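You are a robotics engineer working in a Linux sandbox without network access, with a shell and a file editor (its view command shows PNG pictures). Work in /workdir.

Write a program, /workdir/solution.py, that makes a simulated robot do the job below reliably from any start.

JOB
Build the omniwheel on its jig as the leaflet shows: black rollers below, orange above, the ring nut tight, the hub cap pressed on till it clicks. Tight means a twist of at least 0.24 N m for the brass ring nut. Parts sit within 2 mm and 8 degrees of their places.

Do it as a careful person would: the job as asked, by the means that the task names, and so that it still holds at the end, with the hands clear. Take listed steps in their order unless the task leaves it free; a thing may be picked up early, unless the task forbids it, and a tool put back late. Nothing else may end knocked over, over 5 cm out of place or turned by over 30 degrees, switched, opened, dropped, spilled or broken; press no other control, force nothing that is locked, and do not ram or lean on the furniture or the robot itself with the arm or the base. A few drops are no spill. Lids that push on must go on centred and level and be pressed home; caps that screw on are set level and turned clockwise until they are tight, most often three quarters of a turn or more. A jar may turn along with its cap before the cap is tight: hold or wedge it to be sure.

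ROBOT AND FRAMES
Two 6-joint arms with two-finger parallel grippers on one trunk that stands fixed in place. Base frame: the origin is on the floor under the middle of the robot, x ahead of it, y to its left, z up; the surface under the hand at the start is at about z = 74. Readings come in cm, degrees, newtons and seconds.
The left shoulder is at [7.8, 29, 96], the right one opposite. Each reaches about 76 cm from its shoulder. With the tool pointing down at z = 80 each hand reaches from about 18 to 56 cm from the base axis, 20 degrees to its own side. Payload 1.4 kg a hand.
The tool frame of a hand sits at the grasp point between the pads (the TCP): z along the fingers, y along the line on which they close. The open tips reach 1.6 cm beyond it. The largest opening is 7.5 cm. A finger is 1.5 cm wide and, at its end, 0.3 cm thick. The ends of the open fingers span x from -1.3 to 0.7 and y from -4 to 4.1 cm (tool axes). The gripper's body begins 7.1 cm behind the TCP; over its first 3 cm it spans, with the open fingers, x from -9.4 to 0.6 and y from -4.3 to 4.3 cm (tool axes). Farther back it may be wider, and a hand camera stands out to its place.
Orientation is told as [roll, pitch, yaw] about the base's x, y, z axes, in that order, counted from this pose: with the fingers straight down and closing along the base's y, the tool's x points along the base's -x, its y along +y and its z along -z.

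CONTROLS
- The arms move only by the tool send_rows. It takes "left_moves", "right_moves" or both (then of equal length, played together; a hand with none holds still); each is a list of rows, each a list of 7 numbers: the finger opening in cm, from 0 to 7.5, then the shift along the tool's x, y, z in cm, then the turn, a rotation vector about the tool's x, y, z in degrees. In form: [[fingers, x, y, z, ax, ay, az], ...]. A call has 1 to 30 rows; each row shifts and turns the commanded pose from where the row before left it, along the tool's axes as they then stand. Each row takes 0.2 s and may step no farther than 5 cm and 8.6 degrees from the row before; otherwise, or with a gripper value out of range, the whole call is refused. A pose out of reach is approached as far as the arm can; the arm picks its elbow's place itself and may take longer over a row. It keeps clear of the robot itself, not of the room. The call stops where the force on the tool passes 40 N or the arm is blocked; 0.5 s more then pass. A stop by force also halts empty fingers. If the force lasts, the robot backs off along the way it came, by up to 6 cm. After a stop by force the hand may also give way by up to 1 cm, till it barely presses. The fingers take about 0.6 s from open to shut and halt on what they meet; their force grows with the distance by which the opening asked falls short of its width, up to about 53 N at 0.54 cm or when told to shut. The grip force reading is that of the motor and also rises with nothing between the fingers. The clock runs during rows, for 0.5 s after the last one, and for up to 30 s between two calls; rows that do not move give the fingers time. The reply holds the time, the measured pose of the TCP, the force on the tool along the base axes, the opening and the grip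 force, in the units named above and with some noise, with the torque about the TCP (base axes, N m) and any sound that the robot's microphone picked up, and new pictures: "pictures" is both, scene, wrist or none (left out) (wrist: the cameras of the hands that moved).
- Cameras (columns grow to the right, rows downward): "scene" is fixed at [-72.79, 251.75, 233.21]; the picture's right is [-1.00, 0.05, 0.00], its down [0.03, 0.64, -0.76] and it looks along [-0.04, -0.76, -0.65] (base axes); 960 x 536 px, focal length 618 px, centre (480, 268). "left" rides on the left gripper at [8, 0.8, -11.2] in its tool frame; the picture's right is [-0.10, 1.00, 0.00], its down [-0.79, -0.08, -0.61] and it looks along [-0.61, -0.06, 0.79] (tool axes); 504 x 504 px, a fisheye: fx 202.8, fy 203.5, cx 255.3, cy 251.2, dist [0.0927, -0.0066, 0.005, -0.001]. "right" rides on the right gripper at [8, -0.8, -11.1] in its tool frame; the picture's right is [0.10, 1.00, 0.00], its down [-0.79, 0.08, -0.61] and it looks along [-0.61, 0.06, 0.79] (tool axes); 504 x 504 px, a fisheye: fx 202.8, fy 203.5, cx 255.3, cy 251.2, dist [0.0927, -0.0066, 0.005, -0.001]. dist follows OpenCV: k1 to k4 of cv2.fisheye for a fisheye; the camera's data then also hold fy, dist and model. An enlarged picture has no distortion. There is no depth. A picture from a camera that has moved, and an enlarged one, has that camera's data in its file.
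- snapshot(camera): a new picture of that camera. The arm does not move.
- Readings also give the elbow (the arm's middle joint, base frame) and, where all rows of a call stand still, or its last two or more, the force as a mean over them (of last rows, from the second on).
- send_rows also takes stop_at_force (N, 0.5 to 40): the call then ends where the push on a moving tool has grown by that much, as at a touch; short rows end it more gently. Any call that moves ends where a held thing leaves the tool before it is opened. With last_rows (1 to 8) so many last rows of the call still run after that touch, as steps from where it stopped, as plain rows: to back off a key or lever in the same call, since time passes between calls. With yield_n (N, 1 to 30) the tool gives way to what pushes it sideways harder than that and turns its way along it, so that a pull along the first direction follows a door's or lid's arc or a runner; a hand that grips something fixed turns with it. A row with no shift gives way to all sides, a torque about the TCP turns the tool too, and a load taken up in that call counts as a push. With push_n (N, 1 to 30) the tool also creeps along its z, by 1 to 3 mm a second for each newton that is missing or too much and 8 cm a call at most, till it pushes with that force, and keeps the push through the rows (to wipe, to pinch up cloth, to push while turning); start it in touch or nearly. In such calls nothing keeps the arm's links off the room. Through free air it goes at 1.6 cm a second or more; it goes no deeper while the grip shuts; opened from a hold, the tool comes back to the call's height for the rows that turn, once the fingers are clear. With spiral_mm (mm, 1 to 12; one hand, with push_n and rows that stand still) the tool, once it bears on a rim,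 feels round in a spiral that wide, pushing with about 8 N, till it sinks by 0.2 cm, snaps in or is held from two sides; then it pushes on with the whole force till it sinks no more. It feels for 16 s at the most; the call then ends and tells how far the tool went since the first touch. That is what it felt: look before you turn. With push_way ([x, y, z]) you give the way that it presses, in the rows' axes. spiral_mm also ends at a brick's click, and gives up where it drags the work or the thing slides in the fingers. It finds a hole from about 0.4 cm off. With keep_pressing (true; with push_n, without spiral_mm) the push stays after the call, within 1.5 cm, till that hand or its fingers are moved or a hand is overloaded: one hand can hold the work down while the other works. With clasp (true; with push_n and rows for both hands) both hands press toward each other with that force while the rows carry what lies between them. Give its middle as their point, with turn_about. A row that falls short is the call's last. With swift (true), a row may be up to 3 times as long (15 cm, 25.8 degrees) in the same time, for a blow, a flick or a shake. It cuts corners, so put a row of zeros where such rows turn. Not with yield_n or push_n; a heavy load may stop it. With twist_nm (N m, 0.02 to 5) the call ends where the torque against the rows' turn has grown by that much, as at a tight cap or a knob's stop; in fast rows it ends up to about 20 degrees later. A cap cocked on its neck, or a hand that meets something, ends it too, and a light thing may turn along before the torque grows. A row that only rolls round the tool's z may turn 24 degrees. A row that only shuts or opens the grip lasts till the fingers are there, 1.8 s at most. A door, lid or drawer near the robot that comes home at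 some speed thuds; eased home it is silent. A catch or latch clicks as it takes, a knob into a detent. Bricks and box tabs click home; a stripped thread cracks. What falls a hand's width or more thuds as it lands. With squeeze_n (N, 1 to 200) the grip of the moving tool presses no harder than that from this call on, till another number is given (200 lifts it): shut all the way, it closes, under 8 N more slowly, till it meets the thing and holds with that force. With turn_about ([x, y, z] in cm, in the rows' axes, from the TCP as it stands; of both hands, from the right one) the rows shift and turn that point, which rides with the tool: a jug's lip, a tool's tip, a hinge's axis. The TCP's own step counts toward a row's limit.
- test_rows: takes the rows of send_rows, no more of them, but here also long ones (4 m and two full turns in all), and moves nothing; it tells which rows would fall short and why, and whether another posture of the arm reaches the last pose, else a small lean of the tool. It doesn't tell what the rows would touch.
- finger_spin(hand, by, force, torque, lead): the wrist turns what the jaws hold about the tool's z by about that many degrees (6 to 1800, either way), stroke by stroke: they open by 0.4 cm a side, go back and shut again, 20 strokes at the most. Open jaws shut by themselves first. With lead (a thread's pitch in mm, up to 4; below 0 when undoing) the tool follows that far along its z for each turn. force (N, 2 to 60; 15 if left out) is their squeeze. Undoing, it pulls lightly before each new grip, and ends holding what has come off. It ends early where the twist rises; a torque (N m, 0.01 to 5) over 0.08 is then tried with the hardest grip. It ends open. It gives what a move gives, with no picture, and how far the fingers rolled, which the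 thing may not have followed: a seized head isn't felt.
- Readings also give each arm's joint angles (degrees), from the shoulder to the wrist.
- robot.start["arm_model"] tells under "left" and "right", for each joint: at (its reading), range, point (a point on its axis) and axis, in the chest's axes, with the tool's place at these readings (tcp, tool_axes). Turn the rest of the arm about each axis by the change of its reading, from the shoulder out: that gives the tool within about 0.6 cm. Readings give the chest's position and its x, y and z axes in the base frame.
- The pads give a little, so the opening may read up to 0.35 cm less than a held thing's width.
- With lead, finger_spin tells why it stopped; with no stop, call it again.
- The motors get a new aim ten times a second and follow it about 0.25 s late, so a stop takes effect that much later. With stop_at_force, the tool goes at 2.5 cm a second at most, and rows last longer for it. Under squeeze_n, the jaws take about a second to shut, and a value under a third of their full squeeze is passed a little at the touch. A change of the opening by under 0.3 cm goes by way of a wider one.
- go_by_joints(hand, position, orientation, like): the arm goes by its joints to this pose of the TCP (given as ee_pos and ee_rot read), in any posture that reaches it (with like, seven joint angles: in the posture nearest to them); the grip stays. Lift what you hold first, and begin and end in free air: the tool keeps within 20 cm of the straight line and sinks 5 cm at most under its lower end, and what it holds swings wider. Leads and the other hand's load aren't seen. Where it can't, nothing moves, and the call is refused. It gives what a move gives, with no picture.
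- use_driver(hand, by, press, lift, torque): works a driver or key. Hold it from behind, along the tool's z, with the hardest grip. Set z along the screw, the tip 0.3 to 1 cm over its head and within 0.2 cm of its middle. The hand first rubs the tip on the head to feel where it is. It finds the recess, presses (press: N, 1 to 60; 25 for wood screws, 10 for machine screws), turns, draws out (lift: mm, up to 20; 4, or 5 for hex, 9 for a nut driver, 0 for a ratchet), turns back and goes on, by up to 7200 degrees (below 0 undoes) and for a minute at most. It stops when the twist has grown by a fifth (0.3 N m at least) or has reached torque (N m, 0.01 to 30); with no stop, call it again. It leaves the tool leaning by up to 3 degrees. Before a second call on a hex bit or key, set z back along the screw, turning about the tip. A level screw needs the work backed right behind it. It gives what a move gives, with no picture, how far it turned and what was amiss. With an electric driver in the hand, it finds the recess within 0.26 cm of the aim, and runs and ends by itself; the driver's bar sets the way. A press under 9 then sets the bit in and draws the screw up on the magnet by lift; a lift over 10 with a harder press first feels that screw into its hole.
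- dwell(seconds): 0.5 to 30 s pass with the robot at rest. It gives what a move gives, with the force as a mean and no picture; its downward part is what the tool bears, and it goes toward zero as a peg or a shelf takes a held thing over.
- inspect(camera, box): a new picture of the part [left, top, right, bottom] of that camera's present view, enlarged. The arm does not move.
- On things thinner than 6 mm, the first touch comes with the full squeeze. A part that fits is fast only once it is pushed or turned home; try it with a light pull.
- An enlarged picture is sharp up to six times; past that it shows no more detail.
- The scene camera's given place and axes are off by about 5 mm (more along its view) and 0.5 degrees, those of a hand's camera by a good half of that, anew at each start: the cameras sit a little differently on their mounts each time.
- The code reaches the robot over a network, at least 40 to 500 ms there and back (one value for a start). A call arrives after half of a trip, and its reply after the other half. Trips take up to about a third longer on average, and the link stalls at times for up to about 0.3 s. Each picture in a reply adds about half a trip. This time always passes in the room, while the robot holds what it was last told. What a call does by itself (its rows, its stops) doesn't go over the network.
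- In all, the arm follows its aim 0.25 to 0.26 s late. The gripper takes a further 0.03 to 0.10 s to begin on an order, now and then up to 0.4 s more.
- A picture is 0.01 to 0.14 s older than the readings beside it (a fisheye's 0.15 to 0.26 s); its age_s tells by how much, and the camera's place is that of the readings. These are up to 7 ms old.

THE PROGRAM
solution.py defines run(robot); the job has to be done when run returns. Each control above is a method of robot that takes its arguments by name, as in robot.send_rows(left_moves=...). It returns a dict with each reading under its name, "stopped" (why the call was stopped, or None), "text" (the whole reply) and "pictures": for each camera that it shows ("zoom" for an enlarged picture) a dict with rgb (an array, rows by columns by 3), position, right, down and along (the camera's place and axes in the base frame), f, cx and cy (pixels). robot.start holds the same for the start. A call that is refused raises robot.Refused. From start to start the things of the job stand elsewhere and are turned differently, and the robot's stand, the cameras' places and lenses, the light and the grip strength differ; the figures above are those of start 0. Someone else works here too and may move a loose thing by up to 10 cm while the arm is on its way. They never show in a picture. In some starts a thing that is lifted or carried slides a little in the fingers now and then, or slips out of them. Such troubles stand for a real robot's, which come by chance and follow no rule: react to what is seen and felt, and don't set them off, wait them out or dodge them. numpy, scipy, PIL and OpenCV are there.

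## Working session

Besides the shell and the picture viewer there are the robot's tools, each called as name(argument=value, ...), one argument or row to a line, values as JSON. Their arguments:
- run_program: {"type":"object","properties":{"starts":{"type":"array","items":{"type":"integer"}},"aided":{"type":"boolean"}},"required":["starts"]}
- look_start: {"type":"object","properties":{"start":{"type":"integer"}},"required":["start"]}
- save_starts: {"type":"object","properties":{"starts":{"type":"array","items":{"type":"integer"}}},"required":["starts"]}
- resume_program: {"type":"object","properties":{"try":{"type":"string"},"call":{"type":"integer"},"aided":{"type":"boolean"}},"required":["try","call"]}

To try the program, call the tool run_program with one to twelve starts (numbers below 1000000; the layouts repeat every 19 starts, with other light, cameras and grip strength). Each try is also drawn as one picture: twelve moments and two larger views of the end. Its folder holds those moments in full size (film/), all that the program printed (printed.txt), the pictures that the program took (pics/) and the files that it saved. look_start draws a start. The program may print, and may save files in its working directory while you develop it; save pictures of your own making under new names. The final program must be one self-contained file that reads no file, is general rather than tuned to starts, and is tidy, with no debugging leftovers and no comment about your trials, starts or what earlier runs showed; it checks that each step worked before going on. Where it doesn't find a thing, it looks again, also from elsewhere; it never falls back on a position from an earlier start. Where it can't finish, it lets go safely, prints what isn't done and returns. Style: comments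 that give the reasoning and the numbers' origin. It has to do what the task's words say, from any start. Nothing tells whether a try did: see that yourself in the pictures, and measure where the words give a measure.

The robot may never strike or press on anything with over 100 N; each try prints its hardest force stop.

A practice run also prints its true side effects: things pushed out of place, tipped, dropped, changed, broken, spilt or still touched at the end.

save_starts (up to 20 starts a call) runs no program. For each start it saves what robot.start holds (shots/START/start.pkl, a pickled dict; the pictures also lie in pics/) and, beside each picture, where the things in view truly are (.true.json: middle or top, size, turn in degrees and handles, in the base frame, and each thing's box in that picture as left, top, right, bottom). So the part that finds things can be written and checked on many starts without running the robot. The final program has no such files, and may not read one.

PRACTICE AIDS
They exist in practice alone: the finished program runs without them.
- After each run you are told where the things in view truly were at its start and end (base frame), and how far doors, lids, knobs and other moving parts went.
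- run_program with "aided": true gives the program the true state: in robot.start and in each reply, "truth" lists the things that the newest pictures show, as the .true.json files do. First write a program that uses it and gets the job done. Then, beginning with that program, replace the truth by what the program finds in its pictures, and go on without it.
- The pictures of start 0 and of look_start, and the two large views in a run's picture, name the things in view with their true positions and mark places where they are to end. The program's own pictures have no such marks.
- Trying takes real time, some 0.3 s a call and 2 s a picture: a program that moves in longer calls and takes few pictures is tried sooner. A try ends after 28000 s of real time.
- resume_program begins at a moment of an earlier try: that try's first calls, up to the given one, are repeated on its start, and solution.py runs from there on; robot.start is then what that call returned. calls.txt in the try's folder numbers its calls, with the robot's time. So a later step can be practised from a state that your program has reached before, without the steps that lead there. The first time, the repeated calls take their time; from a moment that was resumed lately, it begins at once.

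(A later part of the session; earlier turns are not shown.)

```bash
cd /workdir; cat src/g_cell.py src/h_plan.py
```

```text
# ---------------------------------------------------------------- the work cell: getting about and finding things

def tool_turn(heading, pitch, lean=0.0, spin=0.0):
    """The tool pointing down, then tipped forward by pitch along the heading and sideways by lean."""
    return rz(heading) @ ry(-pitch) @ rx(lean) @ rz(spin) @ DOWN


def heading_to(arm, point):
    return np.degrees(np.arctan2(point[1] - arm.base[1], point[0] - arm.base[0]))


def with_camera_at(arm, eye, turn):
    return shift(*eye) @ turn @ shift(*-arm.mount[:3, 3])


def looking_at(arm, point, distance, pitch, lean=0.0):
    """A tool pose whose camera has the point at this distance, in the part of its view clear of the fingers."""
    turn = tool_turn(heading_to(arm, point), pitch, lean)
    return with_camera_at(arm, point - distance * (turn @ ry(-10))[:3, 2], turn)


def raised(pose, height):
    return shift(z=height) @ pose


def placed(poses, points):
    """The points as each of the poses carries them."""
    return points @ np.swapaxes(poses[..., :3, :3], -1, -2) + poses[..., None, :3, 3]


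def grid_cells(points):
    cells = np.round((points[..., :2] - GRID[0, 0, :2]) / GRID_STEP).astype(int)
    return tuple(np.moveaxis(np.clip(cells, 0, np.array(GRID.shape[:2]) - 1), -1, 0))


# Camera x, y, z, pitch and heading for the left hand; the right one mirrors them.
SURVEY = [(34, 14, 104, 22, -25), (27, 12, 102, 5, -35), (30, 34, 104, 8, 10), (46, 36, 98, 36, 8), (44, 16, 98, 38, -18)]
HEADROOM = 1.2
GOOD_SUPPORT = 0.42     # right fits have 0.6 to 0.8, wrong ones 0.3 at most
# Standard deviations of a pose, along and about x, y, z.
UNTRAINED_ARM = np.array([2, 2, 2, 5, 5, 10])
TRAINED_ARM = np.array([0.15, 0.15, 0.12, 0.4, 0.4, 0.4])
ON_THE_TABLE = np.array([1, 1, 0.12, 0.5, 0.5, 10])
ON_SOMETHING = np.array([1, 1, 0.8, 10, 10, 10])


class Thing:
    def __init__(self, kind, fit):
        self.kind, self.pose, self.covariance = kind, fit.pose, fit.covariance
        self.seat = None        # the number of its seat, once it is fitted
        self.setbacks, self.failed_grips, self.laid_ready = 0, [], False

    @property
    def body(self):
        return self.kind.shape, self.pose

    @property
    def middle(self):
        return apply(self.pose, self.kind.shape.middle)


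class Cell:
    """The two arms and what is known of the table. One arm works at a time; the other waits at its side."""

    def __init__(self, robot):
        self.arms = [Arm(robot, "left"), Arm(robot, "right")]
        self.working = None
        self.things = []
        self.held, self.in_hand = None, None
        self.clutter = np.full(GRID.shape[:2], 10.0)    # heights of everything that has no model

    def every(self, kind):
        return [thing for thing in self.things if thing.kind is kind]

    def bodies(self, *left_out):
        return [thing.body for thing in self.things if thing is not self.held and thing not in left_out]

    def nearer_arm(self, point):
        return min(self.arms, key=lambda arm: norm(point - arm.base) - 4 * (arm is self.working))

    # ---- getting about

    def roof(self, *left_out):
        """The height over the table above which the hand is free, with 1.5 cm to spare at the sides."""
        heights = self.clutter.copy()
        for shape, pose in self.bodies(*left_out):
            points = apply(pose, shape.edges[:, :3])
            np.maximum.at(heights, grid_cells(points), points[:, 2] - TABLE_Z)
        return cv2.dilate(heights, cv2.getStructuringElement(cv2.MORPH_ELLIPSE, (7, 7)))

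    def lift_needed(self, arm, tools):
        skin = [finger_skin(arm.gap), finger_skin(max(arm.opening, arm.gap)), PALM_SKIN]
        if self.held:
            skin.append(apply(self.in_hand, self.held.kind.shape.edges[::5, :3]))
        points = placed(np.asarray(tools), np.vstack(skin))
        return np.maximum((self.roof()[grid_cells(points)] + TABLE_Z + HEADROOM - points[..., 2]).max(-1), 0)

    def _route(self, arm, goal, descent=0.0):
        """Straight up till the hand is free, across by the joints, and straight down."""
        start = arm.pose
        rise, fall = np.maximum(self.lift_needed(arm, [start, goal]), [0, descent])
        first, last = arm.joints_for(raised(start, rise)), arm.joints_for(raised(goal, fall))
        way = [arm.true_frames(joints)[-1] for joints in np.linspace(first, last, int(np.abs(last - first).max() / 2) + 2)]
        lifts = np.pad(self.lift_needed(arm, way), 1)
        lifts = np.minimum(np.maximum.accumulate(lifts)[2:], np.maximum.accumulate(lifts[::-1])[:1:-1])
        legs = [[arm.joints_for(raised(tool, lift)) for tool, lift in zip(way, lifts)] + [last]]
        if rise > 0:
            legs.insert(0, arm.line(start, raised(start, rise)))
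        if fall > 0:
            legs.append(arm.line(raised(goal, fall), goal))
        return legs

    def park(self, arm):
        arm.follow(*self._route(arm, shift(22, 42 * arm.side, 98) @ tool_turn(35 * arm.side, 10)))

    def travel(self, arm, goal, descent=0.0):
        if arm is not self.working:
            self.park(self.arms[arm is self.arms[0]])
            self.working = arm
        arm.follow(*self._route(arm, goal, descent), stride=2.2 if self.held else 4)

    # ---- looking

    def viewpoint(self, arm, point, distance, lean=0.0):
        """A pose within reach and clear of everything, from which the point is seen near and from well above."""
        choices = [(distance + more, pitch) for more in range(0, 25, 3) for pitch in range(-30, 66, 5)]
        tools = np.array([looking_at(arm, point, *choice, lean) for choice in choices])
        cramped = np.maximum(5 - arm.room(arm.joints_for(tools)).min(1), 0)
        costs = [far + 0.3 * abs(pitch - 15) for far, pitch in choices] + 20 * (cramped + self.lift_needed(arm, tools))
        tool = tools[np.argmin(costs)]
        return raised(tool, self.lift_needed(arm, tool))

    def look(self, arm, point, radius, within, lean=None):
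        """An enlarged picture of this ball. The hand moves only if it has to, or if a lean is asked for."""
        if lean is not None or not arm.sees(point, radius, within):
            self.travel(arm, self.viewpoint(arm, point, min(0.8 * within, 28), lean or 0))
        return arm.zoom((point, radius))

    def measure(self, arm, view, kind, look, place, others):
        """The fit of a thing of this kind and look within about 2 cm of the place, or None."""
        fit = best_fit(view, kind.shape, shift(*place) @ look.poses, ON_SOMETHING, 2.2, others)
        # One picture tells little of the distance; it is exact once the thing is known to lie on the table.
        level = rz(yaw_of(fit.pose @ inv(look.poses[0]))) @ look.poses[0]
        middle = apply(level, kind.shape.middle)
        there = view.on_plane(view.pixels(apply(fit.pose, kind.shape.middle)), TABLE_Z + middle[2])
        level = shift(*(there - middle)) @ level
        if clearance(apply(level, kind.shape.edges[:, :3]), others).min() > -0.1:
            on_table = fit_pose(view, kind.shape, level, ON_THE_TABLE, others)
            if on_table.support > 0.8 * fit.support:
                fit = on_table
        coloured = colour_masks(view, arm.mat)[kind.colour][own_pixels(view, kind.shape, fit.pose, others)]
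        return fit if fit.support > GOOD_SUPPORT and coloured.size > 20 and coloured.mean() > 0.45 else None

    def refine(self, arm, view, thing):
        """Brings the thing's pose up to date from a new picture. False if it is no longer there."""
        kind, others = thing.kind, self.bodies(thing)
        fit = fit_pose(view, kind.shape, thing.pose, thing.covariance + np.diag(TRAINED_ARM ** 2), others, 0.3)
        if fit.support < GOOD_SUPPORT + 0.1:
            for look in kind.looks:
                fresh = self.measure(arm, view, kind, look, thing.pose[:3, 3] - look.poses[0, :3, 3], others)
                if fresh and fresh.support > fit.support + 0.03:
                    fit = fresh
        if fit.support > GOOD_SUPPORT:
            thing.pose, thing.covariance = fit.pose, fit.covariance
        return fit.support > GOOD_SUPPORT

    # ---- the jig as the arms' common landmark

    def find_jig(self, arm, glance):
        """The first sight of the jig. Its pose, set level on the table, defines the frame in which both arms work."""
        look = FIXED_JIG.looks[0]
        for place in likely_places([glance], FIXED_JIG.colour, look)[:3]:
            view = arm.zoom((place + [0, 0, 1], 10))
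            eye = view.pose[:3, 3]
            poses = np.concatenate([shift(*(eye + (place - eye) * stretch)) @ look.poses for stretch in (1, 0.93, 1.07)])
            fit = best_of(fit_pose(view, JIG, start, UNTRAINED_ARM, reach=0.45) for start in slide_search(view, JIG, poses, 3))
            if fit.support > GOOD_SUPPORT:
                if not self.things:
                    level = shift(*fit.pose[:2, 3], TABLE_Z) @ rz(wrapped(yaw_of(fit.pose), 180))
                    self.things.append(Thing(FIXED_JIG, Fit(level, np.zeros((6, 6)))))
                known = self.things[0].pose
                arm.learn(fit.pose @ rz(180 * (fit.pose[:3, 0] @ known[:3, 0] < 0)), known)
                return

    def sight_jig(self, arm):
        jig = self.things[0]
        if arm.sees(jig.middle, 5, 55, clear=0.6):
            view = arm.zoom((jig.middle, 9))
            fit = best_fit(view, JIG, jig.pose[None], 0.3 * UNTRAINED_ARM, 1.5, self.bodies(jig))
            if fit.support > GOOD_SUPPORT:
                arm.learn(fit.pose, jig.pose)

    # ---- finding the parts

    def glance_round(self, arm):
        taken = []
        for x, y, z, pitch, heading in SURVEY:
            self.travel(arm, with_camera_at(arm, (x, arm.side * y, z), tool_turn(arm.side * heading, pitch)))
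            glance = arm.glance()
            taken.append((glance, arm.joints, arm.play))
            if arm.sightings:
                self.sight_jig(arm)
            else:
                self.find_jig(arm, glance)
        if not arm.sightings:
            raise Unfinished("the %s hand's camera can't find the jig" % arm.name)
        if len(arm.sightings) <= len(SURVEY):
            for lean in (-25, 25):
                self.travel(arm, self.viewpoint(arm, self.things[0].middle, 22, lean))
                self.sight_jig(arm)
        for glance, joints, play in taken:
            glance.view.move(arm.true_frames(joints, play)[-1] @ arm.mount @ inv(glance.view.pose))
        return [glance for glance, _, _ in taken]

    def identify(self, glances, kinds, spare=4):
        """Takes a closer look at the likeliest places for the things that are still missing."""
        leads = {kind: [(look, place) for look in kind.looks
                        for place in likely_places(glances, kind.colour, look)[:kind.count + spare]]
                 for kind in kinds if len(self.every(kind)) < kind.count}
        while any(leads.values()):
            batch = []
            for kind in leads:
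                known = self.every(kind)
                fresh = [(look, place) for look, place in leads[kind] if all(norm((place - thing.middle)[:2]) > 1.4 for thing in known)]
                missing = kind.count - len(known)
                batch += [(kind, *lead) for lead in fresh[:missing]]
                leads[kind] = fresh[missing:] if missing else []
            side = self.working.side
            for kind, look, place in sorted(batch, key=lambda lead: lead[2][1] * side < 0):
                arm = self.arms[int(place[1] < 0)]
                view = self.look(arm, place + apply(look.poses[0], kind.shape.middle), kind.shape.radius + 2, 42)
                fit = self.measure(arm, view, kind, look, place, self.bodies())
                if fit and all(norm(fit.pose[:3, 3] - thing.pose[:3, 3]) > 1.4 for thing in self.every(kind)):
                    self.things.append(Thing(kind, fit))

    def carve_clutter(self, glances):
        """A place is free where any picture shows the mat, or a known thing, through it."""
        free = np.zeros((len(LEVELS), *GRID.shape[:2]), bool)
        for glance in glances:
            known = (glance.masks["green"] | outlines_of(glance.view, self.bodies())) & glance.sight
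            free |= [from_above(glance.view, [known], level)[0] > 0.9 for level in LEVELS]
        free[:, GRID_X < 24] = True     # the mat ends there, in front of the robot
        self.clutter = np.r_[0, LEVELS[1:], 15][np.cumprod(~free, axis=0).sum(0)]

    def survey(self):
        glances = []
        for arm in sorted(self.arms, key=lambda arm: arm is not self.working):
            for x in (21, 27, 33) if arm.mount is arm.told_mount else ():
                arm.opening = 7.5
                self.travel(arm, shift(x, 22 * arm.side, 88) @ tool_turn(0, -22))
                if arm.find_mount():
                    break
            glances += self.glance_round(arm)
        self.identify(glances, SEARCH_ORDER)
        self.carve_clutter(glances)

    def search_near(self, kind, point):
        """Looks for a thing that was last seen at this point."""
        arm, glances = self.nearer_arm(point), []
        for lean in (-20, 20):
            self.travel(arm, self.viewpoint(arm, point, 30, lean))
            glances.append(arm.glance())
        self.identify(glances, [kind], spare=1)


# ---------------------------------------------------------------- choosing the arm, the grip and the place

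HOVER = 2.6             # height from which the hand takes its last look before it grips
LET_GO = 0.6            # the fingers open by this much to let go in a narrow place
WIDEST = 7.5
DROP_COST = 8           # for each cm that a part is left to fall


# tool: its pose. drop: how far over that pose the fingers must let go. seat: the number of the chosen seat.
Pick = namedtuple("Pick", "arm grip tool opening")
Place = namedtuple("Place", "tool drop seat")
# Where a part may go: its poses there and their costs, the height from which it is lowered, and the range of drops.
Target = namedtuple("Target", "seats costs approach drops")


def posture_costs(arm, tools, approach):
    """Infinite out of reach. Postures near a joint's end, or with the wrist far round, are less exact."""
    joints = arm.joints_for(tools)
    room = np.minimum(arm.room(joints), arm.room(arm.joints_for(raised(tools, approach)))).min(-1)
    costs = (np.maximum(14 - room, 0) / 7) ** 2 + ((joints[..., 4] - 90) / 30) ** 2 + (joints[..., 5] / 75) ** 2
    return np.where(room > 0.5, costs, np.inf)


def crowding(gap, least, ample):
    return np.inf if gap < least else 4 * (max(ample - gap, 0) / (ample - least)) ** 2


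def room_round(points, bodies):
    return min(clearance(points, bodies).min(), points[..., 2].min() - TABLE_Z + 0.2)


def palm_cost(cell, tool, bodies):
    points = apply(tool, np.r_[PALM_SKIN, finger_skin(4)[::3]])
    overlap = (cell.clutter[grid_cells(points)] + TABLE_Z - points[:, 2]).max()
    return crowding(room_round(points[:len(PALM_SKIN)], bodies), 0.4, 1.4) + 5 * max(overlap, 0)


def pick_cost(cell, thing, grip, tool):
    """What it costs to bring the open fingers down round the thing, and their opening for that."""
    others = cell.bodies(thing)
    cost = palm_cost(cell, tool, cell.bodies()) + crowding(room_round(apply(tool, finger_skin(grip.width)), others), 0.04, 0.2)
    choices = [(np.inf, None)]
    for margin, penalty in ((1.5, 0), (1.0, 0.7), (0.6, 2)) if cost < np.inf else ():
        opening = min(grip.width + margin, WIDEST)
        points = apply(tool, finger_skin(opening)) + np.outer([0, 0.7, 1.5], [0, 0, 1])[:, None]
        own = crowding(clearance(points, [thing.body]).min(), 0.03, 0.3)
        choices.append((cost + penalty + own + crowding(room_round(points, others), 0.04, 0.5), opening))
    return min(choices, key=lambda choice: choice[0])


def place_cost(cell, thing, grip, tool, drops, budget):
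    """What it costs to let go at this tool pose, and how far above it the fingers have to stay to clear the work."""
    others = cell.bodies(thing)
    points = apply(tool, np.r_[finger_skin(grip.width), finger_skin(grip.width + LET_GO)])
    drop = max(TABLE_Z - points[:, 2].min(), drops[0])
    while drop <= min(drops[1], budget / DROP_COST):
        gaps = clearance(points + [0, 0, drop], others)
        if gaps.min() > 0.08:
            return DROP_COST * drop + palm_cost(cell, raised(tool, drop), others), drop
        points, drop = points[gaps < 0.25], drop + 0.1 - gaps.min()
    return np.inf, None


def cheapest(rough_costs, further_cost, limit):
    """Goes through the candidates by their rough cost, and works out the rest only while they may still win."""
    best = (limit, None, None)
    for index in np.argsort(rough_costs):
        budget = best[0] - rough_costs[index]
        if budget <= 0:
            break
        cost, detail = further_cost(index, budget)
        if cost < budget:
            best = (rough_costs[index] + cost, index, detail)
    return best


def best_place(cell, arm, thing, grip, target, limit):
    tools = np.asarray(target.seats)[:, None] @ thing.kind.turns @ grip.tool
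    rough = (posture_costs(arm, tools, target.approach) + np.reshape(target.costs, (-1, 1))).ravel()
    tools = tools.reshape(-1, 4, 4)
    cost, index, drop = cheapest(rough, lambda index, budget: place_cost(cell, thing, grip, tools[index], target.drops, budget), limit)
    return cost, None if index is None else Place(tools[index], drop, index // len(thing.kind.turns))


def make_plan(cell, thing, target, limit):
    """The cheapest pick and place, under the limit, that bring the thing to the target in one grip; or None."""
    best = None
    for arm in sorted(cell.arms, key=lambda arm: norm(thing.middle - arm.base)):
        for number, grip in enumerate(thing.kind.grips):
            tools = thing.pose @ thing.kind.turns @ grip.tool
            rough = posture_costs(arm, tools, HOVER) + grip.cost + 2 * thing.failed_grips.count(number) + (arm is not cell.working)
            picking, index, opening = cheapest(rough, lambda index, _: pick_cost(cell, thing, grip, tools[index]), limit)
            if index is not None:
                placing, place = best_place(cell, arm, thing, grip, target, limit - picking)
                if place:
                    best, limit = (Pick(arm, grip, tools[index], opening), place), picking + placing
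    return best
```

```bash
cd /workdir; cat src/i_job.py dev_head.py dev_run.py ed.py lib.py mont.py
```

```text
# ---------------------------------------------------------------- the job

SQUEEZE = 20
IN_HAND = np.array([0.3, 0.04, 0.3, 3, 6, 2])       # how far a held part may be off its planned pose, in tool axes
ON_THE_WORK = np.array([0.3, 0.3, 0.3, 5, 5, 5])
WORK_AT_REST = np.array([0.3, 0.3, 0.2, 1, 1, 3])
READY_SPOT = np.array([36, 0, TABLE_Z])             # both hands can stand upright here and turn every way


class Slipped(Exception):
    """The part is no longer between the fingers."""


def in_axes_of(pose, spread):
    axes = np.kron(np.eye(2), pose[:3, :3])
    return axes * spread ** 2 @ axes.T


def most_like(poses, pose):
    """That one of the poses which is turned most nearly like this one."""
    return poses[np.argmax((poses[:, :3, :3] * pose[:3, :3]).sum((1, 2)))]


class Assembler(Cell):

    def wheel(self):
        return [thing for thing in self.things if thing.seat is not None]

    def holder_of(self, kind):
        return self.every(kind.holder)[0]

    # ---- taking and setting down

    def lose(self, thing, near):
        self.things.remove(thing)
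        self.search_near(thing.kind, near)

    def pick_up(self, thing, pick):
        arm, planned = pick.arm, thing.pose
        arm.opening = pick.opening
        self.travel(arm, raised(pick.tool, HOVER), descent=1)
        if not self.refine(arm, arm.zoom((thing.middle, thing.kind.shape.radius + 1.5)), thing):
            return False
        moved = difference(planned, thing.pose)
        if norm(moved[:3]) > 0.6 or norm(moved[3:]) > 10:
            return False
        tool = thing.pose @ inv(planned) @ pick.tool
        arm.settle(raised(tool, 1.7), 0.12)
        arm.glide(tool)
        arm.set_fingers(0, squeeze_n=SQUEEZE)
        if not -0.4 < arm.gap - pick.grip.width < 0.2:
            arm.set_fingers(pick.opening)
            return False
        self.held, self.in_hand, self.width = thing, inv(tool) @ thing.pose, pick.grip.width
        return True

    def check_held(self, arm):
        if arm.gap < self.width - 0.7:
            raise Slipped()

    def let_go(self, arm):
        arm.set_fingers(min(self.width + LET_GO, WIDEST))
        self.held.pose, self.held.covariance = arm.pose @ self.in_hand, np.diag(ON_THE_WORK ** 2)
        self.held = None

    def free_spots(self, thing):
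        """A few places with room all round, near the spot that suits both hands best."""
        level = thing.kind.looks[0].poses[0]
        size = norm(thing.kind.shape.edges[:, :2]).max()
        room = GRID_STEP * cv2.distanceTransform(np.uint8(self.roof(thing) < 0.1), cv2.DIST_L2, 5) + 1.5 - size
        costs = 0.25 * norm(GRID - READY_SPOT) + 1.5 * np.maximum(4 - room, 0)
        costs[(room < 1.2) | (GRID[..., 0] < 27 + size) | (norm(GRID - self.things[0].pose[:3, 3]) < 10 + size)] = 99
        seats, seat_costs = [], []
        for _ in range(6):
            spot = GRID.reshape(-1, 3)[costs.argmin()]
            seats += [shift(*spot) @ rz(yaw) @ level for yaw in (-40, 0, 40)]
            seat_costs += [costs.min()] * 3
            costs[norm(GRID - spot) < 8] = 99
        return Target(seats, seat_costs, HOVER, (0.0, 0.3))

    def set_down(self, arm, place):
        thing = self.held
        self.travel(arm, raised(place.tool, place.drop + 1.2), descent=1)
        self.check_held(arm)
        arm.glide(raised(place.tool, place.drop - 0.15))
        self.let_go(arm)
        thing.pose, thing.laid_ready = place.tool @ self.in_hand, True

    def move_aside(self, thing):
        plan = make_plan(self, thing, self.free_spots(thing), 2 * ONLY_TO_FETCH)
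        if plan and self.pick_up(thing, plan[0]):
            self.set_down(self.working, plan[1])
        return plan is not None

    # ---- fitting

    def free_seats(self, kind):
        taken = [thing.seat for thing in self.every(kind)]
        costs = [np.inf if number in taken else 0 for number in range(kind.count)]
        return Target(self.holder_of(kind).pose @ kind.seats, costs, kind.entry + 1, kind.drops)

    def sight_held(self, arm, view):
        shape, tool = self.held.kind.shape, arm.pose
        fit = best_of(fit_pose(view, shape, tool @ self.in_hand, in_axes_of(tool, IN_HAND), self.bodies(), reach) for reach in (0.2, 0.5))
        if fit.support > GOOD_SUPPORT:
            self.in_hand = inv(tool) @ fit.pose
        self.held.pose = tool @ self.in_hand
        return fit.support > GOOD_SUPPORT

    def sight_holder(self, view, holder):
        """Where the picture shows the holder. A disc is fitted alone, since it has play on the hub."""
        parts = [holder] if holder.kind.holder is WHEEL_HUB else [self.things[0], *self.wheel()]
        group = Group([(part.kind.shape, inv(holder.pose) @ part.pose) for part in parts])
        others = [thing.body for thing in self.things if thing not in parts]
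        fit = best_of(fit_pose(view, group, holder.pose, WORK_AT_REST, others, reach) for reach in (0.2, 0.45))
        return fit.pose if fit.support > 0.35 else None

    def line_up(self, arm, seat):
        """The tool's pose that has the held part in this seat, and the drop, from a picture of both."""
        held, kind, holder = self.held, self.held.kind, self.holder_of(self.held.kind)
        held.pose = arm.pose @ self.in_hand
        view = arm.zoom((held.middle, min(kind.shape.radius, 5) + 0.6), (holder.middle, 5.3))
        seen = self.sight_holder(view, holder) if self.sight_held(arm, view) else None
        if seen is None:
            return None, None
        tool = most_like(holder.pose @ kind.seats[seat] @ kind.turns @ inv(self.in_hand), arm.pose)
        _, drop = place_cost(self, held, Grip(inv(self.in_hand), self.width), tool, (kind.drops[0], kind.drops[1] + 0.1), np.inf)
        return seen @ inv(holder.pose) @ tool, drop

    def lower(self, arm, goal, heights):
        """Down by stages. The arm is soft, so a part that is caught only holds it back, with about 1 N for each mm."""
        for height in heights:
            stage = raised(goal, height)
            arm.glide(stage, stride=0.3, stir=1)
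            self.check_held(arm)
            if arm.pose[2, 3] > stage[2, 3] + 0.45:
                return False
        return True

    def install(self, arm, thing, place):
        kind = thing.kind
        self.travel(arm, raised(place.tool, kind.entry + 1), descent=1)
        for _ in range(3):
            self.check_held(arm)
            goal, drop = self.line_up(arm, place.seat)
            if drop is None:
                break
            if kind.entry > kind.mouth:
                arm.settle(raised(goal, kind.entry + 0.4), 0.1)
            arm.settle(raised(goal, kind.mouth + 0.3))
            if self.lower(arm, goal, np.r_[np.arange(kind.mouth - 0.7, drop + 0.4, -1.2), drop - 0.1]):
                self.before_release(arm, place.seat)
                self.let_go(arm)
                return self.inspect(arm, thing, place.seat)
            arm.glide(raised(goal, kind.entry + 1))
        raise Unfinished("line-up")

    def before_release(self, arm, seat):
        pass

    def inspect(self, arm, thing, seat):
        """Looks from two sides whether the part is in this seat. If not, it is a loose part again, wherever it lies."""
        kind, holder = thing.kind, self.holder_of(thing.kind)
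        thing.pose = proper = holder.pose @ kind.seats[seat]
        views = []
        for lean in (-20, 20):
            view = self.look(arm, np.r_[holder.pose[:2, 3], thing.middle[2]], 7, 25, lean)
            seen = self.sight_holder(view, holder)
            if seen is not None:
                view.move(holder.pose @ inv(seen))
                views.append(view)
        if not views:
            raise Unfinished("the wheel no longer stands in its jig")
        starts = [proper @ shift(0, aside, up) for aside, up in ((0, 0), (-0.4, 0.5), (0.4, 0.5), (0, kind.mouth))]
        fit = best_of(fit_pose(views, kind.shape, start, ON_THE_WORK, self.bodies(thing), 0.25) for start in starts)
        thing.pose, thing.covariance = fit.pose, fit.covariance
        off = difference(most_like(proper @ kind.turns, fit.pose), fit.pose)
        if fit.support > GOOD_SUPPORT and norm(off[:3]) < 0.22 and norm(off[3:]) < 7:
            thing.seat = seat

    def fit_one(self, kind):
        loose = [thing for thing in self.every(kind) if thing.seat is None]
        if not loose:
            return self.survey()
        thing = min(loose, key=lambda thing: (thing.setbacks, not thing.laid_ready, norm(thing.middle - self.working.base)))
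        strays = [other for other in self.things if other.kind.grips and other.seat is None and other is not thing
                  and norm((other.middle - self.things[0].middle)[:2]) < 7.5 and kind is WHEEL_HUB]
        thing = strays[0] if strays else thing
        arm = self.nearer_arm(thing.middle)
        if not self.refine(arm, self.look(arm, thing.middle, thing.kind.shape.radius + 2, 24), thing):
            return self.lose(thing, thing.middle)
        plan = None if strays else make_plan(self, thing, self.free_seats(kind), 25 if thing.laid_ready else 13)
        try:
            if plan:
                if self.pick_up(thing, plan[0]):
                    self.install(self.working, thing, plan[1])
                else:
                    thing.failed_grips.append(kind.grips.index(plan[0].grip))
            elif not self.move_aside(thing):
                thing.setbacks += 1
                if thing.setbacks > 1:
                    raise Unfinished("no grip on the " + thing.kind.name)
        except Slipped:
            self.held = None
            self.working.opening = WIDEST
            self.lose(thing, np.r_[self.working.pose[:2, 3], TABLE_Z])

    def build(self, kinds=LEAFLET):
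        for kind in kinds:
            for _ in range(3 * kind.count + 6):
                if sum(thing.kind is kind for thing in self.wheel()) == kind.count:
                    break
                self.fit_one(kind)
            else:
                raise Unfinished("too many attempts")


# ================================================================ development only
import pickle, time, traceback, sys, os
np.set_printoptions(precision=2, suppress=True, linewidth=200)
LOG = []
NOTES = open('notes.txt', 'w') if os.getcwd() != '/workdir' else sys.stdout
SPY = None
class Spy:
    def __init__(s, robot):
        global SPY
        s.r = robot; s.start = robot.start; s.Refused = robot.Refused; s.n = 0; s.clock = 0; s.wait = 0; SPY = s; s.t0 = time.time(); s.pic = 0
    def __getattr__(s, name):
        def call(**kw):
            t = time.time(); r = getattr(s.r, name)(**kw); s.wait += time.time() - t; s.n += 1; s.clock = r.get('clock', s.clock)
            LOG.append(('call', s.n, name, kw, {k: v for k, v in r.items() if k != 'pictures'}))
            if r.get('stopped'): note('   STOPPED', r['stopped'])
            for k in r:
                if 'sound' in k or 'hear' in k: note('   SOUND', k, r[k])
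            return r
        return call
def note(*a):
    print('[%d %.0f]' % (SPY.n, SPY.clock) if SPY else '', *[round(float(x), 2) if isinstance(x, (float, np.floating)) else x for x in a], file=NOTES, flush=True)
def dump():
    pickle.dump(LOG, open('log.pkl', 'wb'))
def _named(): return {k: v for k, v in globals().items() if isinstance(v, (Kind, Shape))}
def save_obj(obj, name):
    ids = {id(v): k for k, v in _named().items()}
    class P(pickle.Pickler):
        def persistent_id(s, o):
            if isinstance(o, Spy): return 'SPY'
            if isinstance(o, type) and globals().get(o.__name__) is o: return o.__name__
            return ids.get(id(o))
    with open(name, 'wb') as f: P(f).dump(obj)
def load_obj(name):
    class U(pickle.Unpickler):
        def persistent_load(s, k): return globals()[k]
    return U(open(name, 'rb')).load()
def _view_state(v):
    d = {k: x for k, x in v.__dict__.items() if k not in ('smooth', 'slope_x', 'slope_y')}; d['rgb'] = cv2.imencode('.png', v.rgb)[1]; return d
def _view_restore(v, d):
    View.__init__(v, dict(rgb=cv2.imdecode(d['rgb'], 1), f=d['focal'][0], fy=d['focal'][1], cx=d['centre'][0] + .5, cy=d['centre'][1] + .5, dist=d['fisheye']), d['pose'], d['hand'])
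View.__getstate__ = _view_state; View.__setstate__ = _view_restore
def _arm_state(a):
    d = dict(a.__dict__); d['lens'] = {k: v for k, v in a.lens.items() if k != 'rgb'}; return d
def _arm_restore(a, d): a.__dict__.update(d); a.lens['rgb'] = np.zeros((504, 504, 3), np.uint8)
Arm.__getstate__ = _arm_state; Arm.__setstate__ = _arm_restore
def drawn(view, items, others=(), text=''):
    im = view.rgb.copy()
    for k, (sh, T) in enumerate(items):
        e = visible_edges(view, sh, T, [b for j, b in enumerate(items) if j != k] + list(others), most=900)
        for u in view.pixels(apply(T, e[:, :3])): cv2.circle(im, (int(u[0] * 16), int(u[1] * 16)), 10, [(255, 255, 0), (255, 0, 255), (0, 255, 255), (255, 0, 0)][k % 4], -1, cv2.LINE_AA, 4)
    im = np.ascontiguousarray(im[::-1, ::-1]); cv2.putText(im, text, (5, 30), 0, 0.55, (255, 255, 255), 1, cv2.LINE_AA); return im
def shot(tag, view, items, others=(), text=''):
    cv2.imwrite('o%03d_%s.jpg' % (SPY.n, tag.replace(' ', '_')), drawn(view, items, others, text)[..., ::-1])
FITS = []
_fit_pose = fit_pose
def fit_pose(*a, **k):
    f = _fit_pose(*a, **k); FITS.append(f); del FITS[:-20]; return f
def wrap(cls, name):
    def deco(fn):
        old = getattr(cls, name); setattr(cls, name, lambda *a, **k: fn(old, *a, **k))
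    return deco
@wrap(Arm, 'learn')
def _(old, arm, seen, true, *a):
    before = arm.pose; old(arm, seen, true, *a)
    note('  learn', arm.name, len(arm.sightings), 'miss', difference(true, seen), 'left', difference(true, arm.pose @ inv(before) @ seen), 'd4', arm.errors[9])
@wrap(Arm, 'find_mount')
def _(old, arm):
    r = old(arm); note('mount', arm.name, r, max(f.support for f in FITS[-3:]), difference(arm.told_mount, arm.mount)); return r
@wrap(Cell, 'measure')
def _(old, c, arm, view, kind, look, place, others):
    del FITS[:]; f = old(c, arm, view, kind, look, place, others); b = f or max(FITS, key=lambda f: f.support)
    col = colour_masks(view, arm.mat)[kind.colour][own_pixels(view, kind.shape, b.pose, others)]
    note(' measure', kind.name, arm.name, place, 'OK' if f else 'NO', b.pose[:3, 3], 'tilt', tilt_of(b.pose), 'sup', np.array([x.support for x in FITS]), 'col', col.mean() if col.size else -1., col.size)
    if SPY:
        shot('measure', view, [(kind.shape, b.pose)], others, '%s %.2f %s' % (kind.name, b.support, bool(f)))
        save_obj((arm.mat, view, kind, kind.looks.index(look), place, others, b), 'm%03d.pkl' % SPY.n)
    return f
@wrap(Cell, 'refine')
def _(old, c, arm, view, thing):
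    was = thing.pose; cov = thing.covariance; del FITS[:]; r = old(c, arm, view, thing); s = max(f.support for f in FITS)
    note(' refine', thing.kind.name, arm.name, r, 'sup', s, 'moved', difference(was, thing.pose), 'at', thing.pose[:3, 3])
    if SPY:
        shot('refine', view, [thing.body], c.bodies(thing), '%s %.2f %s' % (thing.kind.name, s, r))
        save_obj((arm.mat, view, thing.kind, was, cov, c.bodies(thing), thing.pose), 'r%03d.pkl' % SPY.n)
    return r
@wrap(Cell, 'carve_clutter')
def _(old, c, glances):
    old(c, glances)
    if SPY: save_obj([g.view for g in glances], 'glances%03d.pkl' % SPY.n)
def lean_of(T): return 'p%.0f/r%.0f' % (np.degrees(np.arcsin(-T[2, 0])), np.degrees(np.arcsin(T[2, 1])))
_make_plan = make_plan
def make_plan(c, thing, target, *a, **k):
    t = time.time(); r = _make_plan(c, thing, target, *a, **k); p, q = r or (None, None)
    if SPY:
        note('PLAN', thing.kind.name, thing.pose[:3, 3], *(['NONE'] if not p else [p.arm.name, 'w', p.grip.width, 'open', p.opening, 'drop', q.drop, lean_of(p.tool), lean_of(q.tool), 'seat', q.seat, target.seats[q.seat][:3, 3] - c.things[0].pose[:3, 3]]), '%.1fs' % (time.time() - t))
        save_obj((c, thing, target), 'plan%03d.pkl' % SPY.n)
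    return r
@wrap(Arm, 'glide')
def _(old, arm, *goals, **k):
    goal = goals[-1]; d = difference(arm.pose, goal); r = old(arm, *goals, **k); e = difference(goal, arm.pose)
    note('    glide', d[:3], 'err', e[:3], 'rot', norm(e[3:]), 'F', arm.force, 'Tz', arm.torque[2]); return r
@wrap(Assembler, 'before_release')
def _(old, c, arm, seat):
    keep = c.in_hand; goal, drop = c.line_up(arm, seat); c.in_hand = keep
    if goal is not None:
        S = c.holder_of(c.held.kind).pose @ c.held.kind.seats[seat]; d = difference(goal @ keep, arm.pose @ keep)
        note('  RELEASE at', d[:3] @ S[:3, :3], d[3:] @ S[:3, :3], 'drop', drop)
@wrap(Assembler, 'inspect')
def _(old, c, arm, thing, seat):
    r = old(c, arm, thing, seat); S = c.holder_of(thing.kind).pose @ thing.kind.seats[seat]
    note('  inspect', np.array([f.support for f in FITS[-4:]]), difference(np.eye(4), inv(S) @ thing.pose)); return r
@wrap(Assembler, 'fit_one')
def _(old, c, kind):
    save_obj(c, 'state%03d.pkl' % SPY.n); old(c, kind); save_obj(c, 'state%03d.pkl' % SPY.n)
@wrap(Arm, 'set_fingers')
def _(old, arm, opening, **k):
    r = old(arm, opening, **k); note('   fingers', opening, '->', arm.gap, r[arm.name + '_gripper_force']); return r
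@wrap(Assembler, 'sight_held')
def _(old, c, arm, view):
    was = c.in_hand; del FITS[:]; r = old(c, arm, view); note('  held', r, 'sup', max(f.support for f in FITS), 'off', difference(was, c.in_hand), 'gap', arm.gap); return r
@wrap(Assembler, 'sight_holder')
def _(old, c, view, holder):
    del FITS[:]; r = old(c, view, holder); f = max(FITS, key=lambda f: f.support); M = f.pose @ inv(holder.pose)
    note('  holder', r is not None, 'sup', f.support, 'off', difference(holder.pose, f.pose))
    if SPY:
        shot('holder', view, [(t.kind.shape, M @ t.pose) for t in [c.things[0]] + c.wheel()] + ([c.held.body] if c.held else []))
        save_obj((c, view, holder), 'h%03d.pkl' % SPY.n)
    return r
@wrap(Assembler, 'install')
def _(old, c, arm, thing, *a):
    if SPY: save_obj((c, arm, thing, a), 'inst%03d.pkl' % SPY.n)
    r = old(c, arm, thing, *a); note('INSTALLED' if thing.seat is not None else 'NOT SEATED', thing.kind.name); return r
def resumed(robot, path):
    o = load_obj('/workdir/runs/' + path); c = o[0] if isinstance(o, tuple) else o
    c.__class__ = Assembler; robot.n = int(''.join(filter(str.isdigit, path.split('/')[-1])))
    return o
def run(robot):
    global NOTES
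    NOTES = open('notes.txt', 'w')
    robot = Spy(robot)
    try: main(robot)
    except Exception: print(traceback.format_exc()[-250:]); traceback.print_exc(file=NOTES)
    note('END real %.0f wait %.0f' % (time.time() - robot.t0, robot.wait))
    dump()
def sub(f,a,b,n=1):
    f='/workdir/src/'+f if '/' not in f else f
    s=open(f).read(); assert a in s,(f,a); open(f,'w').write(s.replace(a,b) if n==0 else s.replace(a,b,n))
def between(f,a,b,new):
    f='/workdir/src/'+f if '/' not in f else f
    s=open(f).read(); i=s.index(a); j=s.index(b,i+1) if b else len(s); open(f,'w').write(s[:i]+new+s[j:])
import glob, glob as _g, pickle, time, sys, os, json, re
for _f in sorted(_g.glob('/workdir/src/[a-y]_*.py'))+['/workdir/dev_head.py']: exec(compile(open(_f).read(),_f,'exec'))
from mont import mont
np.set_printoptions(precision=2,suppress=True,linewidth=220)
class R0: start=pickle.load(open('/workdir/shots/0/start.pkl','rb'))
def truth(layout):
    out={}
    for f in _g.glob('/workdir/shots/%d/pics/*.true.json'%layout):
        j=json.load(open(f)); j=j if isinstance(j,list) else next(v for v in j.values() if isinstance(v,list))
        for t in j:
            if 'centre' in t: out[(t['name'],tuple(np.round(t['centre'],1)))]=t.get('yaw',0)
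    for f in _g.glob('/workdir/runs/007_start%d/out.pkl'%(layout+19)):
        for c in pickle.load(open(f,'rb')):
            for t in c['truth']: out[(t['name'],tuple(np.round(t['centre'],1)))]=t.get('yaw',0)
    res=[]
    for (n,c),y in out.items():
        if not any(n==m and norm(np.array(c)-d)<.5 for m,d,_ in res): res.append((n,np.array(c),y))
    return res
import sys
from PIL import Image, ImageDraw
def mont(files,out,cols=3,rot=False,scale=1.0,label=True):
    ims=[Image.open(f).convert('RGB') if isinstance(f,str) else Image.fromarray(f) for f in files]
    if rot: ims=[i.rotate(180) for i in ims]
    if scale!=1: ims=[i.resize((int(i.width*scale),int(i.height*scale)),Image.LANCZOS) for i in ims]
    w=max(i.width for i in ims); h=max(i.height for i in ims)
    rows=(len(ims)+cols-1)//cols
    M=Image.new('RGB',(w*min(cols,len(ims)),h*rows))
    for k,i in enumerate(ims):
        M.paste(i,((k%cols)*w,(k//cols)*h))
        if label: ImageDraw.Draw(M).text(((k%cols)*w+3,(k//cols)*h+3),files[k].split('/')[-1] if isinstance(files[k],str) else str(k),fill=(255,255,0))
    M.save(out)
if __name__=='__main__':
    a=sys.argv[1:]; out=a[0]; cols=int(a[1]); rot='r' in a[2]; sc=float(a[2].replace('r','') or 1)
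    mont(a[3:],out,cols,rot,sc)
```

```bash
cd /workdir; for s in 4 1 8; do echo == $s; tail -22 runs/022_start$s/notes.txt | cut -c1-210 | grep -v '^  File\|^    [a-z].*(\|\^\^\^'; done; ls runs/022_start4 | tail -20
```

```text
== 4
<run_path>.Unfinished: line-up
[146 231] END real 295 wait 268
== 1
<run_path>.Unfinished: line-up
[255 421] END real 510 wait 467
== 8
<run_path>.Unfinished: line-up
[252 393] END real 474 wait 433
o113_refine.jpg
o115_refine.jpg
o120_holder.jpg
o129_holder.jpg
o139_holder.jpg
pics
plan077.pkl
plan089.pkl
plan113.pkl
printed.txt
r077.pkl
r079.pkl
r089.pkl
r091.pkl
r113.pkl
r115.pkl
solution.py
state074.pkl
state087.pkl
state110.pkl
```

View /workdir/start0/pics/000_scene.png

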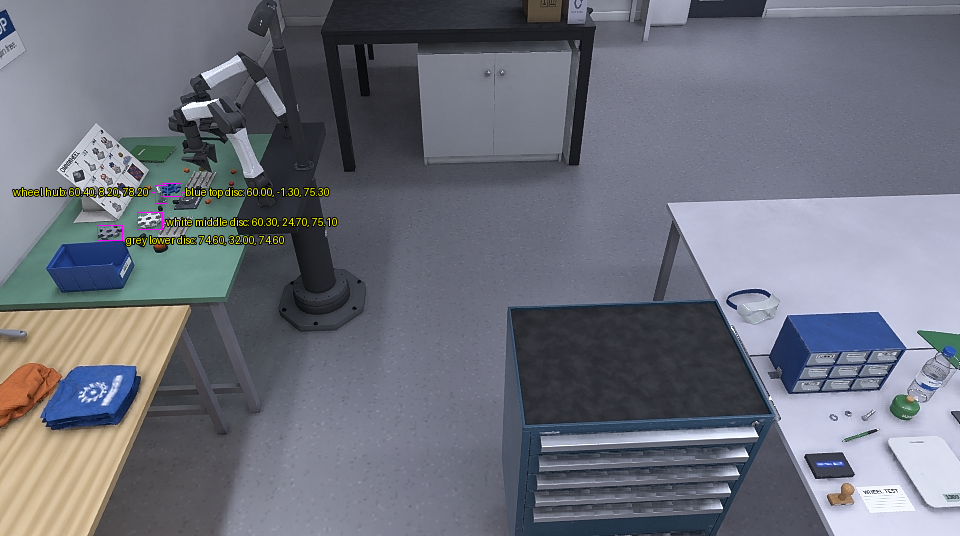

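```bash
cd /workdir; for s in 4; do echo == $s; grep '^\[' runs/022_start$s/notes.txt | tail -42 | cut -c1-200; done;
```

```text
== 4
[106 150]    fingers 2.8 -> 2.81 0.1
[108 153]   holder True sup 0.83 off [-0.06 -0.03  0.01  0.1  -0.02 -0.53]
[110 155]   holder True sup 0.76 off [-0.1   0.16 -0.18  0.44 -0.35  0.46]
[110 155]   inspect [0.6 0.6 0.6 0.6] [-0.   -0.01 -0.05  0.15  0.01  0.56]
[110 155] INSTALLED hub
[113 164]  refine grey disc left True sup 0.61 moved [ 0.09 -0.06  0.12 -0.07 -0.05 -0.08] at [70.85 30.7  74.23]
[113 164] PLAN grey disc [70.85 30.7  74.23] left w 5.71 open 7.21 drop 0.0 p42/r-0 p42/r-0 seat 0 [ 0.   -0.01  3.15] 0.0s
[115 166]  refine grey disc left True sup 0.62 moved [-0.11 -0.05 -0.1   0.05  0.07  0.01] at [70.74 30.65 74.14]
[116 168]     glide [-0.32 -0.47 -1.67] err [0.05 0.07 0.35] rot 0.27 F [-0.8  0.5  0.4] Tz -0.02
[117 171]     glide [-0.05 -0.07 -2.05] err [0.07 0.07 0.45] rot 0.36 F [ 2.3 -0.4  0.6] Tz -0.03
[118 172]    fingers 0 -> 5.56 16.6
[120 178]   held True sup 0.57 off [ 0.15 -0.    0.18 -0.25  0.13  0.05] gap 5.56
[120 178]   holder True sup 0.68 off [-0.12 -0.06  0.01 -0.25  0.22 -0.27]
[121 180]     glide [-0.17 -0.21 -0.29] err [-0.    0.06  0.03] rot 0.54 F [ 0.6 -0.4  0.9] Tz 0.04
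[122 183]     glide [ 0.   -0.06 -2.83] err [-0.1   0.17  0.04] rot 0.62 F [-0.3  0.1 -0.8] Tz 0.01
[123 184]     glide [ 0.1  -0.17 -0.04] err [-0.13  0.19 -0.12] rot 0.77 F [-1.5  0.4  0.8] Tz 0.03
[124 186]     glide [ 0.13 -0.19  0.12] err [-0.16  0.02 -0.17] rot 0.47 F [-0.4  0.3 -0.5] Tz 0.03
[125 188]     glide [ 0.16 -0.02  0.17] err [-0.05 -0.02 -0.13] rot 0.11 F [-0.5  0.7 -0.7] Tz 0.03
[126 190]     glide [ 0.05  0.02 -0.87] err [-0.01 -0.04  0.31] rot 0.26 F [-0.1  0.2  0.5] Tz 0.04
[127 192]     glide [ 0.01  0.04 -1.51] err [ 0.28 -0.34  1.55] rot 1.53 F [-0.8  1.2  4.7] Tz 0.0
[128 196]     glide [-0.28  0.34  4.05] err [-0.08 -0.05 -0.46] rot 0.36 F [ 1.8  0.  -1. ] Tz -0.01
[129 196]   held True sup 0.57 off [ 0.   -0.   -0.02  0.12  1.55  0.  ] gap 5.56
[129 196]   holder True sup 0.66 off [-0.19 -0.14  0.09 -0.18 -0.02 -0.21]
[130 198]     glide [-0.08 -0.02 -0.11] err [-0.08  0.13 -0.39] rot 0.79 F [ 1.5 -0.1 -1.5] Tz -0.01
[131 200]     glide [ 0.08 -0.13  0.39] err [-0.07  0.13 -0.4 ] rot 0.78 F [ 0.9  0.3 -0.8] Tz -0.03
[132 201]     glide [ 0.07 -0.13  0.4 ] err [-0.02  0.06 -0.2 ] rot 0.15 F [ 0.3 -0.8 -0.2] Tz 0.0
[133 204]     glide [ 0.02 -0.06 -2.6 ] err [ 0.09 -0.03  0.39] rot 0.56 F [-0.4 -0.5 -0.5] Tz 0.0
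[134 206]     glide [-0.09  0.03 -0.39] err [ 0.1  -0.03  0.31] rot 0.56 F [-0.1  0.5  0.2] Tz 0.01
[135 207]     glide [-0.1   0.03 -0.31] err [ 0.04 -0.03  0.17] rot 0.26 F [ 0.6  0.2 -0.2] Tz -0.02
[136 209]     glide [-0.04  0.03 -1.17] err [ 0.18 -0.12  0.39] rot 0.64 F [-2.2  0.5  3.3] Tz 0.0
[137 211]     glide [-0.18  0.12 -1.59] err [ 0.73 -0.5   1.85] rot 2.79 F [-1.7  1.7  4.8] Tz 0.02
[138 215]     glide [-0.73  0.5   3.75] err [-0.16 -0.01 -0.62] rot 0.59 F [ 0.1  0.2 -1.8] Tz 0.05
[139 215]   held True sup 0.56 off [ 0.   -0.   -0.    0.04  0.1   0.01] gap 5.56
[139 215]   holder True sup 0.66 off [-0.15 -0.13  0.09 -0.16  0.11 -0.23]
[140 218]     glide [ 0.15 -0.01  0.02] err [-0.05 -0.06 -0.01] rot 0.23 F [ 0.5 -0.5  0. ] Tz 0.03
[141 220]     glide [ 0.05  0.06 -2.79] err [ 0.02 -0.04  0.22] rot 0.28 F [0.4 0.4 0.3] Tz 0.02
[142 222]     glide [-0.02  0.04 -0.22] err [-0.02 -0.06  0.13] rot 0.26 F [-2.   0.6  0.1] Tz 0.02
[143 224]     glide [ 0.02  0.06 -0.13] err [-0.03 -0.02  0.06] rot 0.35 F [ 1.4 -0.7  0.4] Tz 0.01
[144 226]     glide [ 0.03  0.02 -1.06] err [ 0.06 -0.05  0.29] rot 0.47 F [-0.1  1.4  0.5] Tz 0.02
[145 228]     glide [-0.06  0.05 -1.49] err [ 0.73 -0.57  1.75] rot 2.92 F [-0.9  1.1  2.7] Tz -0.02
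[146 231]     glide [-0.73  0.57  3.85] err [-0.24  0.08 -0.83] rot 0.74 F [-0.4  0.5 -1.5] Tz 0.02
[146 231] END real 295 wait 268
```

```bash
cd /workdir; for s in 1 8; do echo == $s; grep '^\[' runs/022_start$s/notes.txt | tail -12 | cut -c1-200; done;
```

```text
== 1
[246 406]     glide [-0.02  0.03 -1.35] err [ 0.16 -0.1   0.77] rot 0.61 F [-0.4  0.2  1.1] Tz 0.04
[247 408]     glide [-0.16  0.1   1.18] err [-0.07 -0.01 -0.22] rot 0.14 F [1.  0.2 0.4] Tz -0.02
[248 408]   held True sup 0.63 off [ 0.01 -0.01 -0.01  0.46 -0.01  0.24] gap 1.87
[248 408]   holder True sup 0.57 off [-0.03  0.16  0.07  0.09 -0.26 -1.16]
[249 411]     glide [ 0.06  0.01 -0.46] err [-0.04 -0.02  0.53] rot 0.49 F [0.1 0.2 1.4] Tz -0.02
[250 412]     glide [ 0.04  0.02 -0.53] err [-0.05 -0.03  0.52] rot 0.44 F [-0.8  0.5  0.1] Tz -0.02
[251 414]     glide [ 0.05  0.03 -0.52] err [-0.03 -0.04  0.23] rot 0.45 F [-2.3  0.6  0. ] Tz -0.03
[252 416]     glide [ 0.03  0.04 -0.23] err [0.09 0.02 0.1 ] rot 0.24 F [0.1 0.8 0.3] Tz 0.0
[253 417]     glide [-0.09 -0.02 -0.1 ] err [ 0.06 -0.02  0.03] rot 0.22 F [ 0.7 -0.3  0.2] Tz -0.03
[254 419]     glide [-0.06  0.02 -1.27] err [ 0.15 -0.1   0.68] rot 0.45 F [-0.7  1.1  1.8] Tz -0.01
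[255 421]     glide [-0.15  0.1   1.26] err [-0.26  0.08 -0.86] rot 0.85 F [ 0.8 -0.1 -0.8] Tz 0.0
[255 421] END real 510 wait 467
== 8
[243 377]     glide [-0.04 -0.07 -0.03] err [ 0.01 -0.01  0.05] rot 0.29 F [-0.5 -0.3  0.1] Tz -0.03
[244 379]     glide [-0.01  0.01 -1.33] err [ 0.19 -0.08  0.7 ] rot 0.54 F [-0.3  0.8  3.7] Tz 0.03
[245 381]     glide [-0.19  0.08  1.29] err [-0.21  0.01 -0.64] rot 0.69 F [-0.4 -0.5 -2.1] Tz 0.03
[246 381]   held True sup 0.71 off [-0.    0.    0.   -0.15  0.07 -0.  ] gap 1.86
[246 381]   holder True sup 0.68 off [-0.31  0.13  0.15  0.47  0.3  -5.2 ]
[247 384]     glide [ 0.28 -0.   -0.08] err [-0.09 -0.09  0.04] rot 0.28 F [-1.5 -0.1  0.3] Tz 0.01
[248 385]     glide [ 0.09  0.09 -0.04] err [-0.08 -0.09  0.04] rot 0.28 F [-1.4  0.6  0.3] Tz 0.02
[249 387]     glide [ 0.08  0.09 -0.04] err [ 0.02 -0.08 -0.04] rot 0.28 F [-2.3  0.1  0.5] Tz 0.04
[250 388]     glide [-0.02  0.08  0.04] err [-0.02 -0.06 -0.07] rot 0.13 F [ 4.4 -1.6 -1.3] Tz -0.06
[251 390]     glide [ 0.02  0.06 -1.22] err [ 0.08 -0.11  0.69] rot 0.51 F [-3.9  1.5  3.3] Tz 0.01
[252 393]     glide [-0.08  0.11  1.31] err [-0.24 -0.04 -0.5 ] rot 0.57 F [-0.9  0.  -0.6] Tz -0.02
[252 393] END real 474 wait 433
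```

```bash
cd /workdir; ls runs/022_start1/o2* runs/022_start8/o2*; python mont.py my/a.png 3 0.9 runs/022_start4/o120_holder.jpg runs/022_start1/o248_holder.jpg runs/022_start8/o246_holder.jpg; python -c "
from PIL import Image; print(Image.open('my/a.png').size)"
```

```text
runs/022_start1/o200_holder.jpg
runs/022_start1/o207_holder.jpg
runs/022_start1/o215_holder.jpg
runs/022_start1/o222_holder.jpg
runs/022_start1/o225_holder.jpg
runs/022_start1/o227_holder.jpg
runs/022_start1/o229_refine.jpg
runs/022_start1/o231_refine.jpg
runs/022_start1/o236_holder.jpg
runs/022_start1/o244_holder.jpg
runs/022_start1/o248_holder.jpg
runs/022_start8/o200_refine.jpg
runs/022_start8/o202_refine.jpg
runs/022_start8/o209_holder.jpg
runs/022_start8/o216_holder.jpg
runs/022_start8/o219_holder.jpg
runs/022_start8/o221_holder.jpg
runs/022_start8/o223_refine.jpg
runs/022_start8/o225_refine.jpg
runs/022_start8/o232_holder.jpg
runs/022_start8/o239_holder.jpg
runs/022_start8/o246_holder.jpg
(1359, 453)
```

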